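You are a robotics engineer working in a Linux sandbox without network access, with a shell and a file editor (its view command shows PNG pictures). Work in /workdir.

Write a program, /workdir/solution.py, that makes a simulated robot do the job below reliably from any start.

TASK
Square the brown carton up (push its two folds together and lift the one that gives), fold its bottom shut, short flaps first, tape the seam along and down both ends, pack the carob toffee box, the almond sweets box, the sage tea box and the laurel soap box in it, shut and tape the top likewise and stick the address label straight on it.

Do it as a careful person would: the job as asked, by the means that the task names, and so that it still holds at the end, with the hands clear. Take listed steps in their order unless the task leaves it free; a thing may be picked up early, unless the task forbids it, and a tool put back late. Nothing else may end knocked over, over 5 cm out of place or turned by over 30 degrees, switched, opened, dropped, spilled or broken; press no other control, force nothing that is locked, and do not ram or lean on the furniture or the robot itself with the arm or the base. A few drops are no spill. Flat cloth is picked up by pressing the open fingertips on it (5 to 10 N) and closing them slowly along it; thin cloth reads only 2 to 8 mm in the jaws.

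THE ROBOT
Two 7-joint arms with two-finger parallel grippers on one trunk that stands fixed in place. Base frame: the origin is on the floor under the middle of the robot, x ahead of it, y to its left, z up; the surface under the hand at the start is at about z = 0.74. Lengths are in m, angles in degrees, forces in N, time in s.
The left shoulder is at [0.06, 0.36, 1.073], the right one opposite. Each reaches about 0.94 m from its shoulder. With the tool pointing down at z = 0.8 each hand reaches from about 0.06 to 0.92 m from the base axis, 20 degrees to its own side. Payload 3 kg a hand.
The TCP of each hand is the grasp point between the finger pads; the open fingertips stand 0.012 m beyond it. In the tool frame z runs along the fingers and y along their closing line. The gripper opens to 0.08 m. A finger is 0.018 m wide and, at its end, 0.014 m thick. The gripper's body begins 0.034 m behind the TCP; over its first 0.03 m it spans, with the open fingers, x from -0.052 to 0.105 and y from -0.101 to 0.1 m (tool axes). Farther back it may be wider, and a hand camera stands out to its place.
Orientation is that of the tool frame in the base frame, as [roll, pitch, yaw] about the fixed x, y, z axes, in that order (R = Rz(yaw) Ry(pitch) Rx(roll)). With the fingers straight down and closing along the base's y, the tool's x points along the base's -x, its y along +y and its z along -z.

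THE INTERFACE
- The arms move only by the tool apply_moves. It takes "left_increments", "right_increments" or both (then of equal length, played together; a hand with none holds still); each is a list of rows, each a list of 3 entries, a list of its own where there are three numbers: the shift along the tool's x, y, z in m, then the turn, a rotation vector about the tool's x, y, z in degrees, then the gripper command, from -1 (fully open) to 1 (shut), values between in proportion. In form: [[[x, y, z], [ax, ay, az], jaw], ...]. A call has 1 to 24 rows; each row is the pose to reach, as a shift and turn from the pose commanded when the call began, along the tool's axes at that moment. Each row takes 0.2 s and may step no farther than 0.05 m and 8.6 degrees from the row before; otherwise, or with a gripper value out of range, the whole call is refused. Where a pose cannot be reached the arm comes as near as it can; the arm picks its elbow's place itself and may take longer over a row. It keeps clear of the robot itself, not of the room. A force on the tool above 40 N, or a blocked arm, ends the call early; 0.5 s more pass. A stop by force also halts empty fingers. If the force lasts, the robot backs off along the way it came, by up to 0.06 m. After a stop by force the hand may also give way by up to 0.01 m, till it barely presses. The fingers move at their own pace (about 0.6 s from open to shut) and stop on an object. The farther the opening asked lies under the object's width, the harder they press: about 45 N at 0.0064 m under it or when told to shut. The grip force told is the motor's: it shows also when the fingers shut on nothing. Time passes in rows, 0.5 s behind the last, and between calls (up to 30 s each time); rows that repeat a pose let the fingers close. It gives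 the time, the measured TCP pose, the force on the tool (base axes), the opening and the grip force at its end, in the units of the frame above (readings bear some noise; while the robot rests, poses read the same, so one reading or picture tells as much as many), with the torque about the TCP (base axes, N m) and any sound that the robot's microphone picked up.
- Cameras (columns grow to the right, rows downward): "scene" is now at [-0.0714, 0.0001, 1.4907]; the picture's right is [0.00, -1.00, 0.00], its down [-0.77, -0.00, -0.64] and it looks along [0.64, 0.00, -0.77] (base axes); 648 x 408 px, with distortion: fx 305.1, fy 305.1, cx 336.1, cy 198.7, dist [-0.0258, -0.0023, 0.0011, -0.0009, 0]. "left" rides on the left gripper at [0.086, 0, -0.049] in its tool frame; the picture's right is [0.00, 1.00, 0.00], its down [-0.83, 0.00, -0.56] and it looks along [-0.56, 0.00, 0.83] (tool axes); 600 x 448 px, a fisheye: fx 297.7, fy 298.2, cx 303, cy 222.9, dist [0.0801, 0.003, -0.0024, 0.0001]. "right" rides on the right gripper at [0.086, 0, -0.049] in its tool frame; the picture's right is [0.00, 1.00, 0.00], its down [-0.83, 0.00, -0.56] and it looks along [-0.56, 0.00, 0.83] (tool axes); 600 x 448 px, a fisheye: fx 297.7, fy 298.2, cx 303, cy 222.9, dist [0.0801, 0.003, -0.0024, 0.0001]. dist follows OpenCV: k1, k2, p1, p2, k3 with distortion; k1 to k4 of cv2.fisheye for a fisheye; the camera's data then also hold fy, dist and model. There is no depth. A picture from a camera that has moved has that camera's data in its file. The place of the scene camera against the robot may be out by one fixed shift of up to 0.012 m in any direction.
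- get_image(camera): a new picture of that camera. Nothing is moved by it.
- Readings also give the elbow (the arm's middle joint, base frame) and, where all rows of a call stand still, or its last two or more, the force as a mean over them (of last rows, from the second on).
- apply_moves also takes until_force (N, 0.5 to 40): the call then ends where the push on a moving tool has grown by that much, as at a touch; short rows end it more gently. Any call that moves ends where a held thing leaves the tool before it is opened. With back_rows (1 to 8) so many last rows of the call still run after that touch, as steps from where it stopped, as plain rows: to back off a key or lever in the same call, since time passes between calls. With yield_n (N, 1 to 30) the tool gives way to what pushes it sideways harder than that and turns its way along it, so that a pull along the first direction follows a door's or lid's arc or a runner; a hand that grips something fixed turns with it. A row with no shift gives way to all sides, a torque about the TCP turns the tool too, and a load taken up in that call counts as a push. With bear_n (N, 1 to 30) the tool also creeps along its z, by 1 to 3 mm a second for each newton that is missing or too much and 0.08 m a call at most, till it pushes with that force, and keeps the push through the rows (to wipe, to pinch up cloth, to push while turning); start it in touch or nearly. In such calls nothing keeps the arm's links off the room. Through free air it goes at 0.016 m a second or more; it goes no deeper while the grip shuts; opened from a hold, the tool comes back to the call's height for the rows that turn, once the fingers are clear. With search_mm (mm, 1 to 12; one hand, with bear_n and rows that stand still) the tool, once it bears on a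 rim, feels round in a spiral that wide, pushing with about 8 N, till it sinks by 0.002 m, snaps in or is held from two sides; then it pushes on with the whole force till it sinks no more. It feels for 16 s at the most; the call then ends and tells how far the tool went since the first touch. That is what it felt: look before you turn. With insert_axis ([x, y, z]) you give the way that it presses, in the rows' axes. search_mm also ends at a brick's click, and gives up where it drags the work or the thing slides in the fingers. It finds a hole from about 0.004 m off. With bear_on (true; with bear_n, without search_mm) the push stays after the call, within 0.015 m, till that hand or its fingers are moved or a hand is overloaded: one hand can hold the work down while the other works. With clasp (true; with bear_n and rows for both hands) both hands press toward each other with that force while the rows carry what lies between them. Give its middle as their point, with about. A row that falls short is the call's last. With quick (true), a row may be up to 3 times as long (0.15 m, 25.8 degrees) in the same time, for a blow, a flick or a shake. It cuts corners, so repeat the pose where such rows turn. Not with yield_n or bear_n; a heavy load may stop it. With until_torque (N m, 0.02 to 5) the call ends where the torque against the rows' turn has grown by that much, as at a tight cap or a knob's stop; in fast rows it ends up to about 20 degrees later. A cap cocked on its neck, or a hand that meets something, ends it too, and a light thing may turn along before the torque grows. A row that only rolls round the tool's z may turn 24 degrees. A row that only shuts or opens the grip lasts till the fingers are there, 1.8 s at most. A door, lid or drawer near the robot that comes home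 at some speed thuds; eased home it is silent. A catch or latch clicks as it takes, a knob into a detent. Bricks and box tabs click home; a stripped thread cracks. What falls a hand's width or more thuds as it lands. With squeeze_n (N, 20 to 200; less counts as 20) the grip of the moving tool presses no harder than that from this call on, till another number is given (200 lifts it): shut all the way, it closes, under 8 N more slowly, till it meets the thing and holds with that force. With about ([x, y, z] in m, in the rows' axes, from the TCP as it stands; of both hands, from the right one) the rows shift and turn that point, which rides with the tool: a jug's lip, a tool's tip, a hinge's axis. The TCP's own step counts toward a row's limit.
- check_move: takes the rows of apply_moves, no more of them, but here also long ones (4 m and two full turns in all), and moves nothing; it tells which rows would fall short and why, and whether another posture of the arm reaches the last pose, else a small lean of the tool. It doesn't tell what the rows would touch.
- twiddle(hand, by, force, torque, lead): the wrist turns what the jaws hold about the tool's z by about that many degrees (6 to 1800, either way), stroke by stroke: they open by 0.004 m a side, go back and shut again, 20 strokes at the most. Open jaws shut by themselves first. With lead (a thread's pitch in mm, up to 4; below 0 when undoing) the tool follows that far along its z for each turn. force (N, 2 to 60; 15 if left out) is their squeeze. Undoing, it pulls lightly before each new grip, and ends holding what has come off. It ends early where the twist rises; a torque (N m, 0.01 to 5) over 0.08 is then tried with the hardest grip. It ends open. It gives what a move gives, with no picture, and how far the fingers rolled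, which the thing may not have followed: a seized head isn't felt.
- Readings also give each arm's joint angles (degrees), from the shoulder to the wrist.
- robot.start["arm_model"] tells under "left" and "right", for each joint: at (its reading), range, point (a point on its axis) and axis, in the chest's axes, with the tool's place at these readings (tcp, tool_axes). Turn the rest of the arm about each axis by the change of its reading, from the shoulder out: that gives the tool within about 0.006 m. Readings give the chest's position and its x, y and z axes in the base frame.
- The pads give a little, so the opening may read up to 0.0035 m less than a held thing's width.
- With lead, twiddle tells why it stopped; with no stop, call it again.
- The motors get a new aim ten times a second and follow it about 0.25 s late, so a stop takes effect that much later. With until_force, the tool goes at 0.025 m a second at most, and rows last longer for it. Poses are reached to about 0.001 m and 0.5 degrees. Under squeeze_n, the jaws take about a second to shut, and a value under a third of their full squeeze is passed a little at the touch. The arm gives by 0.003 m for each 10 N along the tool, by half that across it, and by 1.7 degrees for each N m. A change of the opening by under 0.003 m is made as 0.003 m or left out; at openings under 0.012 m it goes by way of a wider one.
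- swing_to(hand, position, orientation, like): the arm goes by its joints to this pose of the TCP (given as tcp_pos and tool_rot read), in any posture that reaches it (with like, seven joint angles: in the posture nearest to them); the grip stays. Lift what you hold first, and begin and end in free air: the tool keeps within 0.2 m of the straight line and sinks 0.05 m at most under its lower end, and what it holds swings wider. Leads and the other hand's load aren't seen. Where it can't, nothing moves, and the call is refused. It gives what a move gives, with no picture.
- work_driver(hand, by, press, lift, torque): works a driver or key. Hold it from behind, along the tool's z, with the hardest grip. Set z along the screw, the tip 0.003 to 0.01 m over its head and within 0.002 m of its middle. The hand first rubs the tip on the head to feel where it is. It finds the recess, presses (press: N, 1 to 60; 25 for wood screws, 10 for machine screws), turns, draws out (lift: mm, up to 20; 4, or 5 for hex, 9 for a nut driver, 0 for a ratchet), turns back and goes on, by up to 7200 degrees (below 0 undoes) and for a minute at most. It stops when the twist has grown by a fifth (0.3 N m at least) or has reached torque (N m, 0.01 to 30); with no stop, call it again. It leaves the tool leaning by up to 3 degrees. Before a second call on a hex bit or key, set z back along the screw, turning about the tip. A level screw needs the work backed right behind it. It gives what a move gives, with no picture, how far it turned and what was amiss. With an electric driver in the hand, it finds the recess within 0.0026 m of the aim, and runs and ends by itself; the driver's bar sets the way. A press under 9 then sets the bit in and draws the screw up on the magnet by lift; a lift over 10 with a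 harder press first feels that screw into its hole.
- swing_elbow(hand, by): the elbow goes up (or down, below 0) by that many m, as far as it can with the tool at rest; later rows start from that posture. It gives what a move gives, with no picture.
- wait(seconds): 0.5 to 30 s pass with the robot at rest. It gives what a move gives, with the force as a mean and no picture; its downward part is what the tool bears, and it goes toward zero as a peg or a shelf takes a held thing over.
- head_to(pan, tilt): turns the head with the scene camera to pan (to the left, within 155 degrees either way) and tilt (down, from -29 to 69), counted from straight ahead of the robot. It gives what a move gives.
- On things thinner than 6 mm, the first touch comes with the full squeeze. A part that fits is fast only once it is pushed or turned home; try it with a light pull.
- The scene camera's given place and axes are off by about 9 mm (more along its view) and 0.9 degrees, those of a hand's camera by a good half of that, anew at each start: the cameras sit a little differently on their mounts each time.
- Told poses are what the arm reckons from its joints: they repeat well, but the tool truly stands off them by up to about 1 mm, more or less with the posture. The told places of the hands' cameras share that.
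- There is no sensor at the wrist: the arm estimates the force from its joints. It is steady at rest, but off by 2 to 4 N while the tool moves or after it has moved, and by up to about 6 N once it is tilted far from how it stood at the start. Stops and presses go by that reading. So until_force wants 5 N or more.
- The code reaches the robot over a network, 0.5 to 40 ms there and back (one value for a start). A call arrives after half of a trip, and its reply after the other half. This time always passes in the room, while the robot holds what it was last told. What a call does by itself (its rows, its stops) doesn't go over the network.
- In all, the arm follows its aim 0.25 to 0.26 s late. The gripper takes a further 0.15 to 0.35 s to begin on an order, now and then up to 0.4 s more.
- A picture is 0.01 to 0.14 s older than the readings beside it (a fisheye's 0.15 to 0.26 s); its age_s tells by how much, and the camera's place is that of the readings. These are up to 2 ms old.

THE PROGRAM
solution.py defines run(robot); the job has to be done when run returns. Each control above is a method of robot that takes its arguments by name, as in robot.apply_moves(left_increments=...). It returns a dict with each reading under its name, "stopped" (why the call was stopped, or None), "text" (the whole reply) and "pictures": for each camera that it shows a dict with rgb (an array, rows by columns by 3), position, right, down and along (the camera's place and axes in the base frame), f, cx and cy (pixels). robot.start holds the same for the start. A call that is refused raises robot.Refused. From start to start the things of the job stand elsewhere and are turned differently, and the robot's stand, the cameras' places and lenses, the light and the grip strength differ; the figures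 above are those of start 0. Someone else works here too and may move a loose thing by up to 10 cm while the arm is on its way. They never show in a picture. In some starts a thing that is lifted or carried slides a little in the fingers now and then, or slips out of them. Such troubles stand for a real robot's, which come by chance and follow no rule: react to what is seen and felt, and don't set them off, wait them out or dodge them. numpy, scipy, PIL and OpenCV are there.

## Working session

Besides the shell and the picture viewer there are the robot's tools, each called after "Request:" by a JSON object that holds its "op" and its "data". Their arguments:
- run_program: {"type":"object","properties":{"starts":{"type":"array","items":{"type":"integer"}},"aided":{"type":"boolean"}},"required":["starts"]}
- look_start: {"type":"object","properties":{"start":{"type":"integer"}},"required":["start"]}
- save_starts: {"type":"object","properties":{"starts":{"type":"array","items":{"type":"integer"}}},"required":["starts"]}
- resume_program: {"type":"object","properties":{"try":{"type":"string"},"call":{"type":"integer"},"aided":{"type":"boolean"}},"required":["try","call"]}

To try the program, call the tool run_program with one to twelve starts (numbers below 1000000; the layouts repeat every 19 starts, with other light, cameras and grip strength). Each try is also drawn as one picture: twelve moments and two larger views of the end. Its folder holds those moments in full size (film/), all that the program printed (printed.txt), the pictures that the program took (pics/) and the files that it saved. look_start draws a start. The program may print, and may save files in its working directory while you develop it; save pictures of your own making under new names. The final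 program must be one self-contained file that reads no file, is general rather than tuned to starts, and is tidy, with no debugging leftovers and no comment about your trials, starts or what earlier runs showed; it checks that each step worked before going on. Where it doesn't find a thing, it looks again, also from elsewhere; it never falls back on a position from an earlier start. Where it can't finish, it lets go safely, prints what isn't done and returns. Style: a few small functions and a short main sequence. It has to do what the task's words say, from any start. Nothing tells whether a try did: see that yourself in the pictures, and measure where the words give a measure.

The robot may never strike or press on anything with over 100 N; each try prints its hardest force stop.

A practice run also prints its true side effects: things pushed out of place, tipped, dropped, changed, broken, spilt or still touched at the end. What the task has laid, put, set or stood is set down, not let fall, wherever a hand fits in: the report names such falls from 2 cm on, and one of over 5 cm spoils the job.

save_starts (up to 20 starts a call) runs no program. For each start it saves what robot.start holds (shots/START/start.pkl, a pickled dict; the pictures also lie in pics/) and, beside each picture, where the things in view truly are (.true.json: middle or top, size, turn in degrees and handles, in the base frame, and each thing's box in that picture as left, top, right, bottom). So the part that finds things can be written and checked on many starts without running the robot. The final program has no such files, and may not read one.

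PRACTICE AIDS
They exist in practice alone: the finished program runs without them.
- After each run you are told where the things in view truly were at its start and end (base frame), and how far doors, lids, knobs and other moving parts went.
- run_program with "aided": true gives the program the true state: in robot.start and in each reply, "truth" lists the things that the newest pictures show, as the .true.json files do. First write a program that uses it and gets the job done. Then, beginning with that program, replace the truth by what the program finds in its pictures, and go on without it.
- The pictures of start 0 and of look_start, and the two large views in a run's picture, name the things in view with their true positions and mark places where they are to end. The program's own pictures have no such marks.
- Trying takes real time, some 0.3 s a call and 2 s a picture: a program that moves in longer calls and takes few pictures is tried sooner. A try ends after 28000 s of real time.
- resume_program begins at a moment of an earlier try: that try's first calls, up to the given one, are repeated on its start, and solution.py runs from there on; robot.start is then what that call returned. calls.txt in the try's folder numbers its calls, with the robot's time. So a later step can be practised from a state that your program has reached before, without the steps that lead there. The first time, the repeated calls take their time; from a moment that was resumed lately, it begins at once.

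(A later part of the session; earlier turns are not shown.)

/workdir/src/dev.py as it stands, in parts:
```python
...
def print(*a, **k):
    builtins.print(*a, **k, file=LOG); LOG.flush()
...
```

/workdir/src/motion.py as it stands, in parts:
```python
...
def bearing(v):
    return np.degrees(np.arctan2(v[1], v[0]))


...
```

View /workdir/tmp/a.jpg

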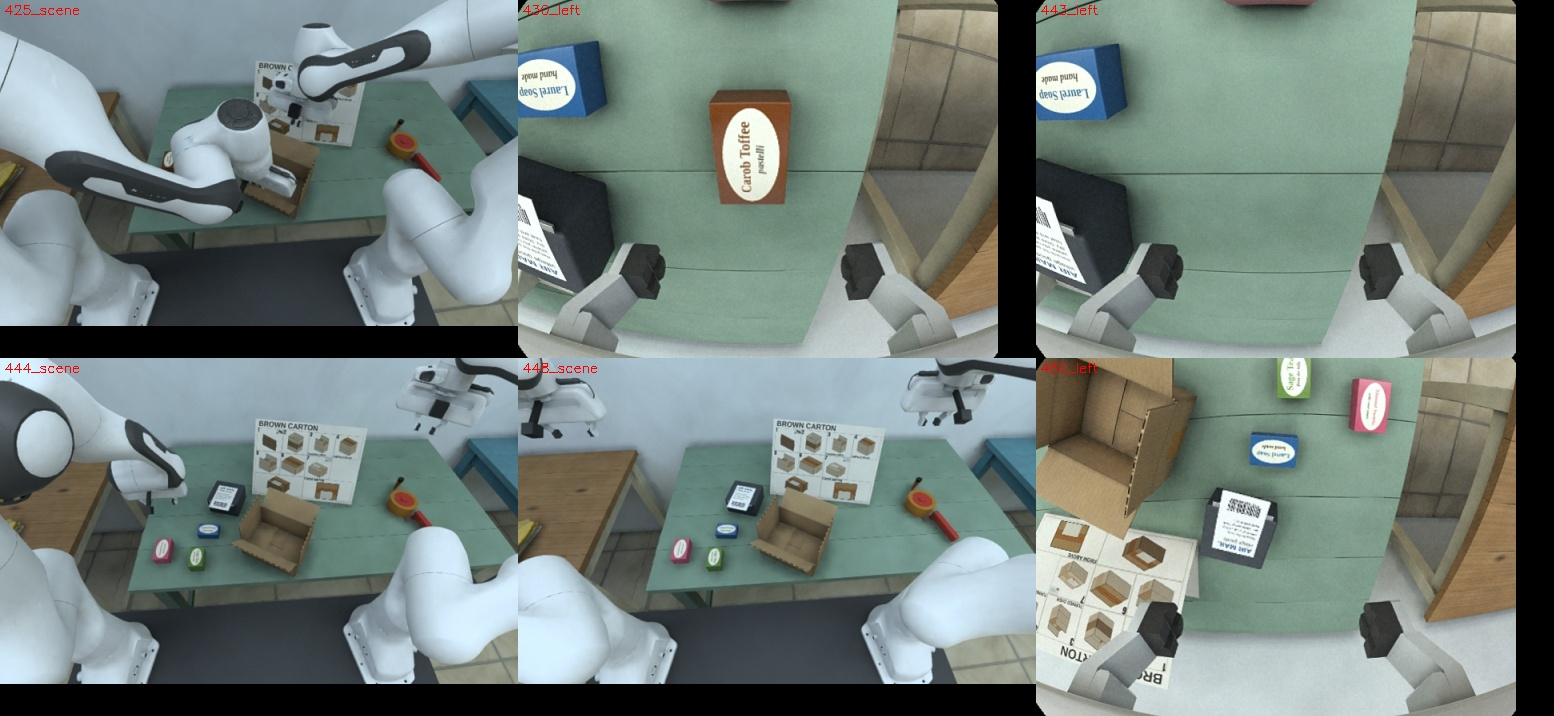

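```bash
cd /workdir && cat src/reach.py src/motion.py; grep -n "^def \|^FINDERS" src/sight.py; grep -n "def inside" -A4 src/sight.py; grep -n "def find_table" -A22 src/sight.py
```

```text
def clearance(balls, blocks):
    """Least distance of balls (x, y, z, radius along the last axis) from blocks (pose, half sizes)."""
    least = np.full(balls.shape[:-2], 1.0)
    for place, half in blocks:
        over = np.abs((balls[..., :3] - place[:3, 3]) @ place[:3, :3]) - half
        distance = np.sqrt(np.maximum(over, 0) ** 2 @ np.ones(3)) + np.minimum(reduce(np.maximum, np.moveaxis(over, -1, 0)), 0)
        least = np.minimum(least, (distance - balls[..., 3]).min(-1, initial=1))
    return least


def apart(one, other):
    """Least distance between two sets of balls."""
    one, other = one.astype(np.float32), np.swapaxes(other, -1, -2).astype(np.float32)
    distance = np.sqrt(sum((one[..., :, k:k + 1] - other[..., k:k + 1, :]) ** 2 for k in range(3)))
    return (distance - one[..., :, 3:] - other[..., 3:, :]).min((-1, -2))


HAND_BALLS = np.array([[0, y, -0.058, 0.03] for y in (-0.072, -0.025, 0.025, 0.072)]
                      + [[0, -0.072, -0.085, 0.03], [0, 0.072, -0.085, 0.03], [0, -0.07, -0.13, 0.028],
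                         [-0.032, 0, -0.061, 0.025], [0.094, 0, -0.064, 0.023], [0, -0.03, -0.008, 0.02], [0, 0.03, -0.008, 0.02]])
WRIST_BALLS = np.array([[0, 0, -0.24, 0.052], [0, 0, -0.185, 0.05], [0, 0, -0.13, 0.047]])
ROOM = [(pose([0.6, 0, TABLE - 0.1]), np.array([0.4, 1.0, 0.1])), (pose([-0.15, 0, 1.0]), np.array([0.1, 0.15, 0.6]))]


def carried(balls, p, R):
    """Balls given in the tool's frame, for many tool poses."""
    centres = p[:, None] + balls[:, :3] @ R.transpose(0, 2, 1)
    return np.concatenate([centres, np.broadcast_to(balls[:, 3:], (len(p), len(balls), 1))], -1)


class Linkage:
    """Kinematics of one arm, for many postures at once."""

    def __init__(self, start, hand):
        model = start["arm_model"][hand]
        chest = pose(start["chest position"], np.array(start["chest axes"]).T)
        self.zero = np.array(model["at"], float)
        self.limits = np.array(model["range"], float).T
        self.axes = np.array([unit(chest[:3, :3] @ a) for a in model["axis"]])
        self.points = np.array(model["point"]) @ chest[:3, :3].T + chest[:3, 3]
        self.tool = chest @ pose(model["tcp"], Rotation.from_matrix(np.array(model["tool_axes"]).T).as_matrix())
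        self.cross = np.array([np.cross(np.eye(3), a) for a in self.axes])
        self.side = SIDE[hand]
        self.column = (pose(self.points[1] - 0.19 * Z), np.array([0.07, 0.07, 0.15]))
        self.load = HAND_BALLS

    def forward(self, q):
        """Tool position, tool rotation, and each joint's axis and point."""
        angle = np.radians(q - self.zero)[..., None, None]
        spins = np.eye(3) + np.sin(angle) * self.cross + (1 - np.cos(angle)) * (self.cross @ self.cross)
        R, t, axes, points = np.tile(np.eye(3), (len(q), 1, 1)), np.zeros((len(q), 3)), [], []
        for i in range(7):
            axes.append(R @ self.axes[i])
            points.append(R @ self.points[i] + t)
            R = R @ spins[:, i]
            t = points[-1] - R @ self.points[i]
        return R @ self.tool[:3, 3] + t, R @ self.tool[:3, :3], np.stack(axes, 1), np.stack(points, 1)

    def toward(self, q, T, rounds):
        """Least joint motion toward a tool pose, as the arm makes it; also what is left of the way."""
        for _ in range(rounds):
            p, R, axes, points = self.forward(q)
            miss = np.hstack([T[:3, 3] - p, Rotation.from_matrix(T[:3, :3] @ R.transpose(0, 2, 1)).as_rotvec()])
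            J = np.concatenate([np.cross(axes, p[:, None] - points), axes], 2)
            step = J @ np.linalg.solve(J.transpose(0, 2, 1) @ J + 1e-4 * np.eye(6), miss[..., None])
            step = np.degrees(step[..., 0])
            q = np.clip(q + step * np.minimum(1, 15 / (np.abs(step).max(1, keepdims=True) + 1e-9)), *self.limits)
        return q, np.linalg.norm(miss * [1, 1, 1, 0.2, 0.2, 0.2], axis=1)

    def balls(self, q):
        """Balls that wrap the arm (the first 13), the hand and its load."""
        p, R, axes, points = self.forward(q.reshape(-1, 7))
        shoulder, elbow, wrist = points[:, 1], points[:, 3], points[:, 4]
        bulge = 0.065 * self.side * axes[:, 5]
        parts = [(shoulder + s * axes[:, 1], 0.07) for s in (-0.07, 0.07)] + [(shoulder + s * (elbow - shoulder), 0.08) for s in (0.33, 0.67, 1)]
        parts += [(elbow + s * (wrist - elbow), 0.065) for s in (0.25, 0.5, 1)]
        parts += [(elbow + s * (wrist - elbow) + bulge, 0.07) for s in (0.75, 1)]
        arm = np.stack([np.column_stack([c, np.full(len(p), r)]) for c, r in parts], 1)
        return np.concatenate([arm, carried(np.vstack([WRIST_BALLS, self.load]), p, R)], 1).reshape(*q.shape[:-1], -1, 4)

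    def clear(self, q, blocks):
        """Mark for the room left around postures: above 0 is safe, 1 is ample."""
        balls = self.balls(q)
        arm, hand = balls[..., :13, :], balls[..., 13:, :]
        return np.min([clearance(arm, ROOM + blocks) / 0.04, clearance(hand, blocks + [self.column]) / 0.02, apart(arm[..., :5, :], hand) / 0.03], 0)

    def follow(self, q, path, blocks):
        """Postures at a path's poses from each first posture, and a mark for each."""
        track, mark = [q], np.ones(len(q))
        for A, B in zip(path, path[1:]):
            distance, angle = gap(A, B)
            count = int(np.ceil(max(distance / 0.03, angle / 6) - 1e-3))
            for i in range(count):
                before, T = q, blend(A, B, (i + 1) / count)
                q, miss = self.toward(q, T, 3)
                late = (miss > 0.0005) & (mark > 0)
                if late.any():
                    q[late], miss[late] = self.toward(q[late], T, 4)
                room = np.minimum(q - self.limits[0], self.limits[1] - q).min(1)
                mark = np.min([mark, (room - 1) / 15, 1 - miss / 0.002, self.clear(q, blocks), 2 - np.abs(q - before).max(1) / 18], 0)
            track.append(q)
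        return np.stack(track, 1), mark

    def postures(self, T, count=150):
        """Postures of all kinds that put the tool at a pose."""
        low, high = [-100, -50, -100, 60, -160, 0, -205], [100, 70, 100, 165, 160, 130, 115]
        q, miss = self.toward(np.random.default_rng(0).uniform(low, high, (count, 7)), T, 30)
        q = q[(miss <= max(0.001, miss.min())) & ((np.abs(q[:, 2]) < 120) | (miss == miss.min()))]
        return q[np.unique(np.round(q / [20, 999, 20, 999, 60, 999, 90]), axis=0, return_index=True)[1]]

    def raised(self, T):
        """The pose above another from which a swing cannot bring the hand or its load down on anything."""
        wide = (np.linalg.norm(self.load[:, :2], axis=1) + self.load[:, 3]).max()
        out = (T[:3, 3] - 0.2 * T[:3, 2] - self.points[1]) * (X + Y)
        return shifted(T, max(0.0, 1.02 + wide - T[2, 3]) * Z + np.clip(np.linalg.norm(out), 0.33, 0.67) * unit(out) - out)

    def options(self, now, here, path, blocks, passed, anew):
        """Ways to the start of a path (straight, overhead, then swings) and tracks along it, with marks and costs."""
        first = path[0]
        up, over = self.raised(here), self.raised(first)
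        ways, marks = self.follow(now[None], [here] + leg(here, first, 14), blocks)
        costs = np.zeros(1)
        if anew:
            rise, risen = self.follow(now[None], [here] + leg(here, up, 3), blocks)
            high, mark = self.follow(rise[:, -1], [up] + leg(up, over, 8) + leg(over, first, 3), blocks)
            q = self.postures(first)
            down, lowered = self.follow(q, [first] + leg(first, over, 3), blocks)
            across = rise[0, -1] + np.linspace(0, 1, 9)[1:-1, None] * (down[:, -1:] - rise[0, -1])
            swung = np.concatenate([np.repeat(rise, len(q), 0), across, down[:, ::-1]], 1)
            ways, marks = np.vstack([ways, np.hstack([rise, high[:, 1:]]), swung]), np.r_[marks, np.minimum(np.r_[mark, lowered], risen)]
            costs = np.r_[0, 0.03, 0.12 + 0.0003 * np.abs(q - now).sum(1)]
        tracks, followed = self.follow(ways[:, -1], path, blocks)
        marks = np.min([marks, followed, self.clear(ways[:, 1:], blocks + passed).min(1)], 0)
        elbows = self.forward(tracks.reshape(-1, 7))[3][:, 3, 2].reshape(len(tracks), -1)
        return ways, tracks, marks, costs + 0.001 * np.abs(tracks[:, 0, 2]) + 3 * np.maximum(0, 1.22 - elbows.min(1))
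import time
from functools import partial, reduce
from itertools import chain, groupby, product

import cv2
import numpy as np
from scipy.spatial.transform import Rotation

HANDS = ("left", "right")
SIDE = {"left": -1, "right": 1}
X, Y, Z = np.eye(3)
TABLE = 0.74
TIP, FINGER = 0.012, 0.009
LONG, WIDE, HIGH, FLAP, CARD = 0.102, 0.077, 0.091, 0.075, 0.004


class Failed(Exception):
    """A step of the job did not work."""


class GivenUp(Exception):
    """A step of the job did not work however often it was tried."""


def check(worked, trouble):
    if not worked:
        raise Failed(trouble)


def other_hand(hand):
    return HANDS[hand == "left"]


def unit(v):
    v = np.asarray(v, float)
    return v / np.linalg.norm(v)


def turn(axis, degrees):
    return Rotation.from_rotvec(unit(axis) * np.radians(degrees)).as_matrix()


def pose(position, rotation=None):
    T = np.eye(4)
    T[:3, 3] = position
    if rotation is not None:
        T[:3, :3] = rotation
    return T


def level(x, y, z, yaw):
    return pose([x, y, z], turn(Z, yaw))


def bearing(v):
    return np.degrees(np.arctan2(v[1], v[0]))


def aim(fingers, camera):
    """Tool rotation with the fingers along one direction and the camera toward another."""
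    z = unit(fingers)
    x = unit(np.asarray(camera, float) - z * np.dot(camera, z))
    return np.column_stack([x, np.cross(z, x), z])


def shifted(T, shift):
    return pose(T[:3, 3] + shift, T[:3, :3])


def at_level(T, z):
    return shifted(T, (z - T[2, 3]) * Z)


def turned(T, point, axis, degrees):
    R = turn(axis, degrees)
    return pose(point + R @ (T[:3, 3] - point), R @ T[:3, :3])


def tool_at(point, R, offset=(0, 0, TIP)):
    """Pose that brings a point of the tool (the fingertips, if not given) to a place."""
    return pose(np.asarray(point, float) - R @ np.asarray(offset, float), R)


def gap(A, B):
    """Distance in m and angle in degrees between two poses."""
    angle = Rotation.from_matrix(A[:3, :3].T @ B[:3, :3]).magnitude()
    return np.linalg.norm(A[:3, 3] - B[:3, 3]), np.degrees(angle)


def close(A, B, distance, angle):
    return all(np.less(gap(A, B), (distance, angle)))


def blend(A, B, share):
    spin = Rotation.from_matrix(A[:3, :3].T @ B[:3, :3]).as_rotvec()
    return pose(A[:3, 3] + share * (B[:3, 3] - A[:3, 3]),
                A[:3, :3] @ Rotation.from_rotvec(spin * share).as_matrix())


def leg(A, B, count):
    return [blend(A, B, (k + 1) / count) for k in range(count)]


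def placed(T, points):
    return np.asarray(points, float) @ T[:3, :3].T + T[:3, 3]
9:def white_patches(view, z, length, width, slack):
16:def find_box(view, name, slack=0.16, floor=TABLE):
26:def find_label(view, slack=0.12):
34:def match_label(view, near):
48:def find_label_grip(view, tool, grip):
58:def find_gun(view):
71:def handle_distances(view):
79:def find_strip(view, C):
85:def patches(mask, grain):
92:def find_table(view):
98:def inside(table, point):
102:def find_leaflet(view, table):
114:def fit_carton(views, shape, guess, spread):
129:def find_flat(views):
145:FINDERS = {"label": find_label, "tape gun": find_gun, **{name: partial(find_box, name=name) for name in BOXES}}
148:def camera_mounts(views, places):
98:def inside(table, point):
99-    return cv2.pointPolygonTest(table, (float(point[0]), float(point[1])), True)
100-
101-
102-def find_leaflet(view, table):
92:def find_table(view):
93-    """The outline of the table's top."""
94-    green = [rim for rim in patches(view.sample(view.mask("table"), GRID), 15) if cv2.contourArea(rim) > 0.02]
95-    return cv2.convexHull(np.vstack(green)) if green else None
96-
97-
98-def inside(table, point):
99-    return cv2.pointPolygonTest(table, (float(point[0]), float(point[1])), True)
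100-
101-
102-def find_leaflet(view, table):
103-    """The middle of the leaflet's foot: the near edge of the large pale patch that stands on the table."""
104-    pale = view.sample(view.mask("grey") & (view.light > -0.1), GRID)
105-    pale[pale > 0] = [inside(table, point) > 0.04 for point in GRID[pale > 0]]
106-    hulls = [cv2.convexHull(rim) for rim in patches(pale, 1)]
107-    hull = max(hulls, key=cv2.contourArea, default=np.zeros((1, 1, 2), np.float32))
108-    corners = cv2.approxPolyDP(hull, 0.012, True)[:, 0]
109-    ends = max(zip(corners, np.roll(corners, 1, 0)), key=lambda ends: ends[1][1] - ends[0][1])
110-    if ends[1][1] - ends[0][1] > 0.2:
111-        return level(*np.mean(ends, 0), TABLE, bearing(ends[1] - ends[0]) - 90)
112-
113-
114-def fit_carton(views, shape, guess, spread):
```

```bash
cd /workdir && cat > tmp/lay19.py <<'E'
import pickle,glob,numpy as np,sys
exec(open('tmp/lib.py').read())
out={}
for d in sorted(glob.glob('runs/08[0157]_start*')):
    n=int(d.split('start')[1])
    try: st=pickle.load(open(d+'/state02.pkl','rb'))
    except Exception: continue
    s=st['scene']; out[n%19]=dict(places=s['places'],table=s['table'],carton=s['carton'],first=st['first'],lean=s['lean'],bench=s['bench'])
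pickle.dump(out,open('tmp/lay19.pkl','wb'))
f=lambda T:'%.2f,%5.2f,%4.0f'%(*T[:2,3],bearing(T[:,0]))
for k in sorted(out):
    s=out[k]; print('%2d'%k,'C',f(s['carton']),'L',f(s['places']['label']),'G',f(s['places']['tape gun']),'P',f(s['places']['leaflet']) if 'leaflet' in s['places'] else None,'W',f(s['bench']),'T',np.round(np.array(s['table']).ravel(),2))
E
OMP_NUM_THREADS=1 python3 tmp/lay19.py; grep -n "at 43 N" runs/094_start63/printed.txt | cut -c1-60; awk '{d=$2-p; p=$2; if ($4=="wait" && q=="apply_moves" && qq=="apply_moves") n++; qq=q; q=$4} END {print n}' runs/094_start63/calls.txt
```

```text
 0 C 0.56,-0.23,-113 L 0.65, 0.00, -25 G 0.55,-0.63,  -9 P 0.83,-0.25,  -5 W 0.46,-0.22,-143 T [ 1.08 -0.74  1.08  0.36  1.07  0.39  1.07  0.4   0.34  0.4   0.33  0.39  0.32  0.38  0.31  0.32  0.31  0.25  0.32 -0.9   0.33 -0.92  0.34 -0.93  0.42 -1.    1.08 -1.  ]
 1 C 0.61,-0.24, -82 L 0.67,-0.05,  -2 G 0.57,-0.60, -11 P 0.83,-0.35, -12 W 0.46,-0.26,-143 T [ 0.29 -0.86  0.31 -1.    1.07 -1.    1.08 -0.98  1.08  0.2   1.08  0.34  1.08  0.34  0.89  0.35  0.54  0.36  0.34  0.36  0.32  0.34  0.31  0.28  0.29 -0.78]
 2 C 0.40,-0.17, -90 L 0.53, 0.08,  -0 G 0.44,-0.55,   9 P 0.71,-0.25,  -1 W 0.44,-0.18,-137 T [ 0.2   0.26  0.22 -0.01  0.28 -0.9   0.28 -0.94  0.44 -0.94  0.64 -0.95  0.73 -0.95  0.96 -0.94  0.97 -0.94  0.98 -0.04  0.98  0.44  0.65  0.45  0.26  0.45  0.24  0.44  0.22
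  0.42  0.2   0.34]
 3 C 0.41,-0.17, -90 L 0.53, 0.08,   1 G 0.44,-0.55,  10 P 0.71,-0.25,  -1 W 0.44,-0.22,-137 T [ 0.2   0.26  0.22  0.    0.32 -0.9   0.32 -0.93  0.32 -0.94  0.74 -0.94  0.96 -0.94  0.97 -0.9   0.97 -0.62  0.96  0.44  0.96  0.44  0.63  0.45  0.33  0.45  0.24  0.44  0.22
  0.42  0.2   0.34]
 4 C 0.40,-0.13, -90 L 0.53, 0.13,   0 G 0.44,-0.51,  10 P 0.72,-0.20,  -1 W 0.46,-0.16,-143 T [ 0.22  0.33  0.22  0.16  0.31 -0.88  0.32 -0.91  0.32 -0.92  0.72 -0.92  0.97 -0.9   0.98 -0.9   0.98 -0.52  0.97  0.1   0.96  0.49  0.88  0.5   0.61  0.5   0.27  0.5   0.22
  0.44  0.22  0.4 ]
 5 C 0.36,-0.21, -68 L 0.59, 0.07,  10 G 0.46,-0.52,   6 P 0.74,-0.28,   4 W 0.46,-0.16,-143 T [ 0.97  0.4   0.96  0.44  0.96  0.44  0.26  0.44  0.26  0.44  0.22  0.41  0.2   0.34  0.2   0.27  0.22 -0.11  0.32 -0.91  0.32 -0.94  0.33 -0.94  0.72 -0.94  0.94 -0.93  0.96
 -0.92  0.96 -0.92  0.97  0.17]
 6 C 0.59,-0.22, -79 L 0.75,-0.03,   7 G 0.61,-0.64, -15 P 0.81,-0.39,  -3 W 0.48,-0.24,-149 T [ 1.14  0.38  1.14  0.4   1.13  0.4   0.67  0.4   0.42  0.4   0.37  0.4   0.36  0.39  0.35  0.32  0.32 -0.73  0.32 -0.8   0.36 -1.    1.14 -1.  ]
 7 C 0.59,-0.20, 177 L 0.64, 0.08,   1 G 0.55,-0.56,  10 P 0.82,-0.25,   0 W 0.46,-0.16,-143 T [ 0.3   0.29  0.33 -0.93  0.34 -0.96  0.35 -0.96  0.83 -0.96  1.05 -0.95  1.09 -0.94  1.09 -0.87  1.08  0.2   1.07  0.44  1.07  0.45  0.35  0.45  0.32  0.44  0.32  0.44  0.32
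  0.43  0.3   0.36]
 8 C 0.49,-0.14,-119 L 0.61, 0.06,   3 G 0.54,-0.54,  -4 P 0.72,-0.16,  -2 W 0.44,-0.22,-137 T [ 1.04 -0.67  1.02  0.5   0.28  0.5   0.28  0.48  0.27  0.46  0.25  0.38  0.25  0.32  0.28 -0.43  0.32 -0.9   0.32 -0.91  0.63 -0.92  0.77 -0.92  1.04 -0.91  1.04 -0.86]
 9 C 0.39,-0.11, -72 L 0.59, 0.23, -10 G 0.50,-0.42,  26 P 0.74,-0.21,   3 W 0.46,-0.10,-137 T [ 1.05 -0.58  1.04  0.54  1.03  0.56  0.82  0.56  0.32  0.55  0.28  0.54  0.24  0.42  0.24  0.35  0.3  -0.86  0.31 -0.86  0.42 -0.86  0.68 -0.87  0.77 -0.87  1.05 -0.86]
10 C 0.42,-0.18, -20 L 0.63, 0.05,  16 G 0.48,-0.50,  -5 P 0.80,-0.17,  -1 W 0.46,-0.18,-143 T [ 1.02  0.48  1.02  0.49  0.31  0.49  0.3   0.48  0.26  0.39  0.26  0.32  0.28 -0.43  0.32 -0.79  0.32 -0.8   0.36 -0.82  0.37 -0.82  0.44 -0.87  0.45 -0.88  0.46 -0.88  0.66
 -0.88  0.75 -0.88  0.98 -0.88  1.02 -0.88  1.02  0.06]
11 C 0.36,-0.21,  -4 L 0.59, 0.02,   9 G 0.44,-0.51,   2 P 0.73,-0.23,  -2 W 0.46,-0.20,-143 T [ 0.97  0.44  0.96  0.45  0.27  0.45  0.24  0.42  0.22  0.41  0.21  0.35  0.21  0.28  0.22 -0.41  0.32 -0.91  0.33 -0.94  0.64 -0.94  0.72 -0.94  0.96 -0.92  0.96 -0.82  0.97
  0.02]
12 C 0.59,-0.19, -70 L 0.69, 0.04, -16 G 0.64,-0.58, -11 P 0.82,-0.25,   1 W 0.46,-0.16,-143 T [ 1.09 -0.7   1.08  0.14  1.07  0.32  1.07  0.44  1.06  0.44  0.33  0.44  0.32  0.44  0.32  0.43  0.3   0.36  0.3   0.28  0.32 -0.92  0.34 -0.94  0.36 -0.95  0.37 -0.96  0.74
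 -0.96  0.82 -0.96  1.09 -0.96]
13 C 0.44,-0.18, -68 L 0.60, 0.18,   4 G 0.54,-0.54,   1 P 0.76,-0.25,  15 W 0.46,-0.20,-137 T [ 0.26  0.32  0.27 -0.43  0.3  -0.89  0.35 -0.9   0.68 -0.9   0.75 -0.9   0.98 -0.89  1.01 -0.88  1.02 -0.83  1.02  0.07  1.02  0.5   0.5   0.5   0.28  0.5   0.28  0.5   0.27
  0.47  0.26  0.4 ]
14 C 0.35,-0.18, -91 L 0.55, 0.09, -19 G 0.47,-0.64,   9 P 0.59,-0.23, -13 W 0.36,-0.10,-115 T [ 0.98  0.4   0.97  0.4   0.58  0.4   0.24  0.4   0.22  0.39  0.2   0.3   0.2   0.24  0.31 -0.92  0.32 -0.94  0.41 -1.    0.74 -1.    0.96 -0.99  0.96 -0.94  0.98  0.19]
15 C 0.39,-0.27,-105 L 0.58,-0.06,   1 G 0.52,-0.62,  21 P 0.73,-0.36,  -4 W 0.44,-0.28,-143 T [ 0.97 -0.91  0.96  0.05  0.96  0.38  0.96  0.38  0.92  0.39  0.64  0.4   0.24  0.4   0.22  0.38  0.21  0.3   0.21  0.23  0.22 -0.15  0.33 -0.84  0.34 -0.86  0.34 -0.86  0.54
 -1.    0.77 -1.    0.96 -0.99  0.97 -0.98]
16 C 0.42,-0.18,  21 L 0.49, 0.29,  33 G 0.60,-0.46,  -8 P 0.68,-0.11,  18 W 0.46,-0.16,-143 T [ 1.02 -0.4   1.02  0.48  1.01  0.54  1.    0.54  0.29  0.54  0.28  0.54  0.25  0.42  0.25  0.35  0.28 -0.41  0.32 -0.84  0.74 -0.84  1.02 -0.84]
17 C 0.44,-0.28, -10 L 0.56,-0.04, -14 G 0.51,-0.63,  10 P 0.74,-0.26,  -9 W 0.44,-0.28,-137 T [ 0.98  0.34  0.58  0.35  0.24  0.35  0.23  0.34  0.22  0.34  0.22  0.27  0.22  0.2   0.22 -0.29  0.22 -0.42  0.31 -0.82  0.32 -0.82  0.56 -1.    0.97 -1.    0.98 -0.06]
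18 C 0.53,-0.26, -42 L 0.70, 0.07, -25 G 0.55,-0.57,   6 P 0.82,-0.33,  -1 W 0.46,-0.16,-143 T [ 1.1   0.05  1.09  0.4   1.08  0.46  0.82  0.46  0.37  0.45  0.33  0.44  0.32  0.44  0.32  0.43  0.3   0.36  0.29 -0.68  0.29 -0.76  0.32 -0.93  0.33 -0.94  0.34 -0.95  0.75
 -0.98  0.83 -0.98  1.1  -0.96]
1:a move was stopped (stopped in row 7 (right hand): the for
59
```

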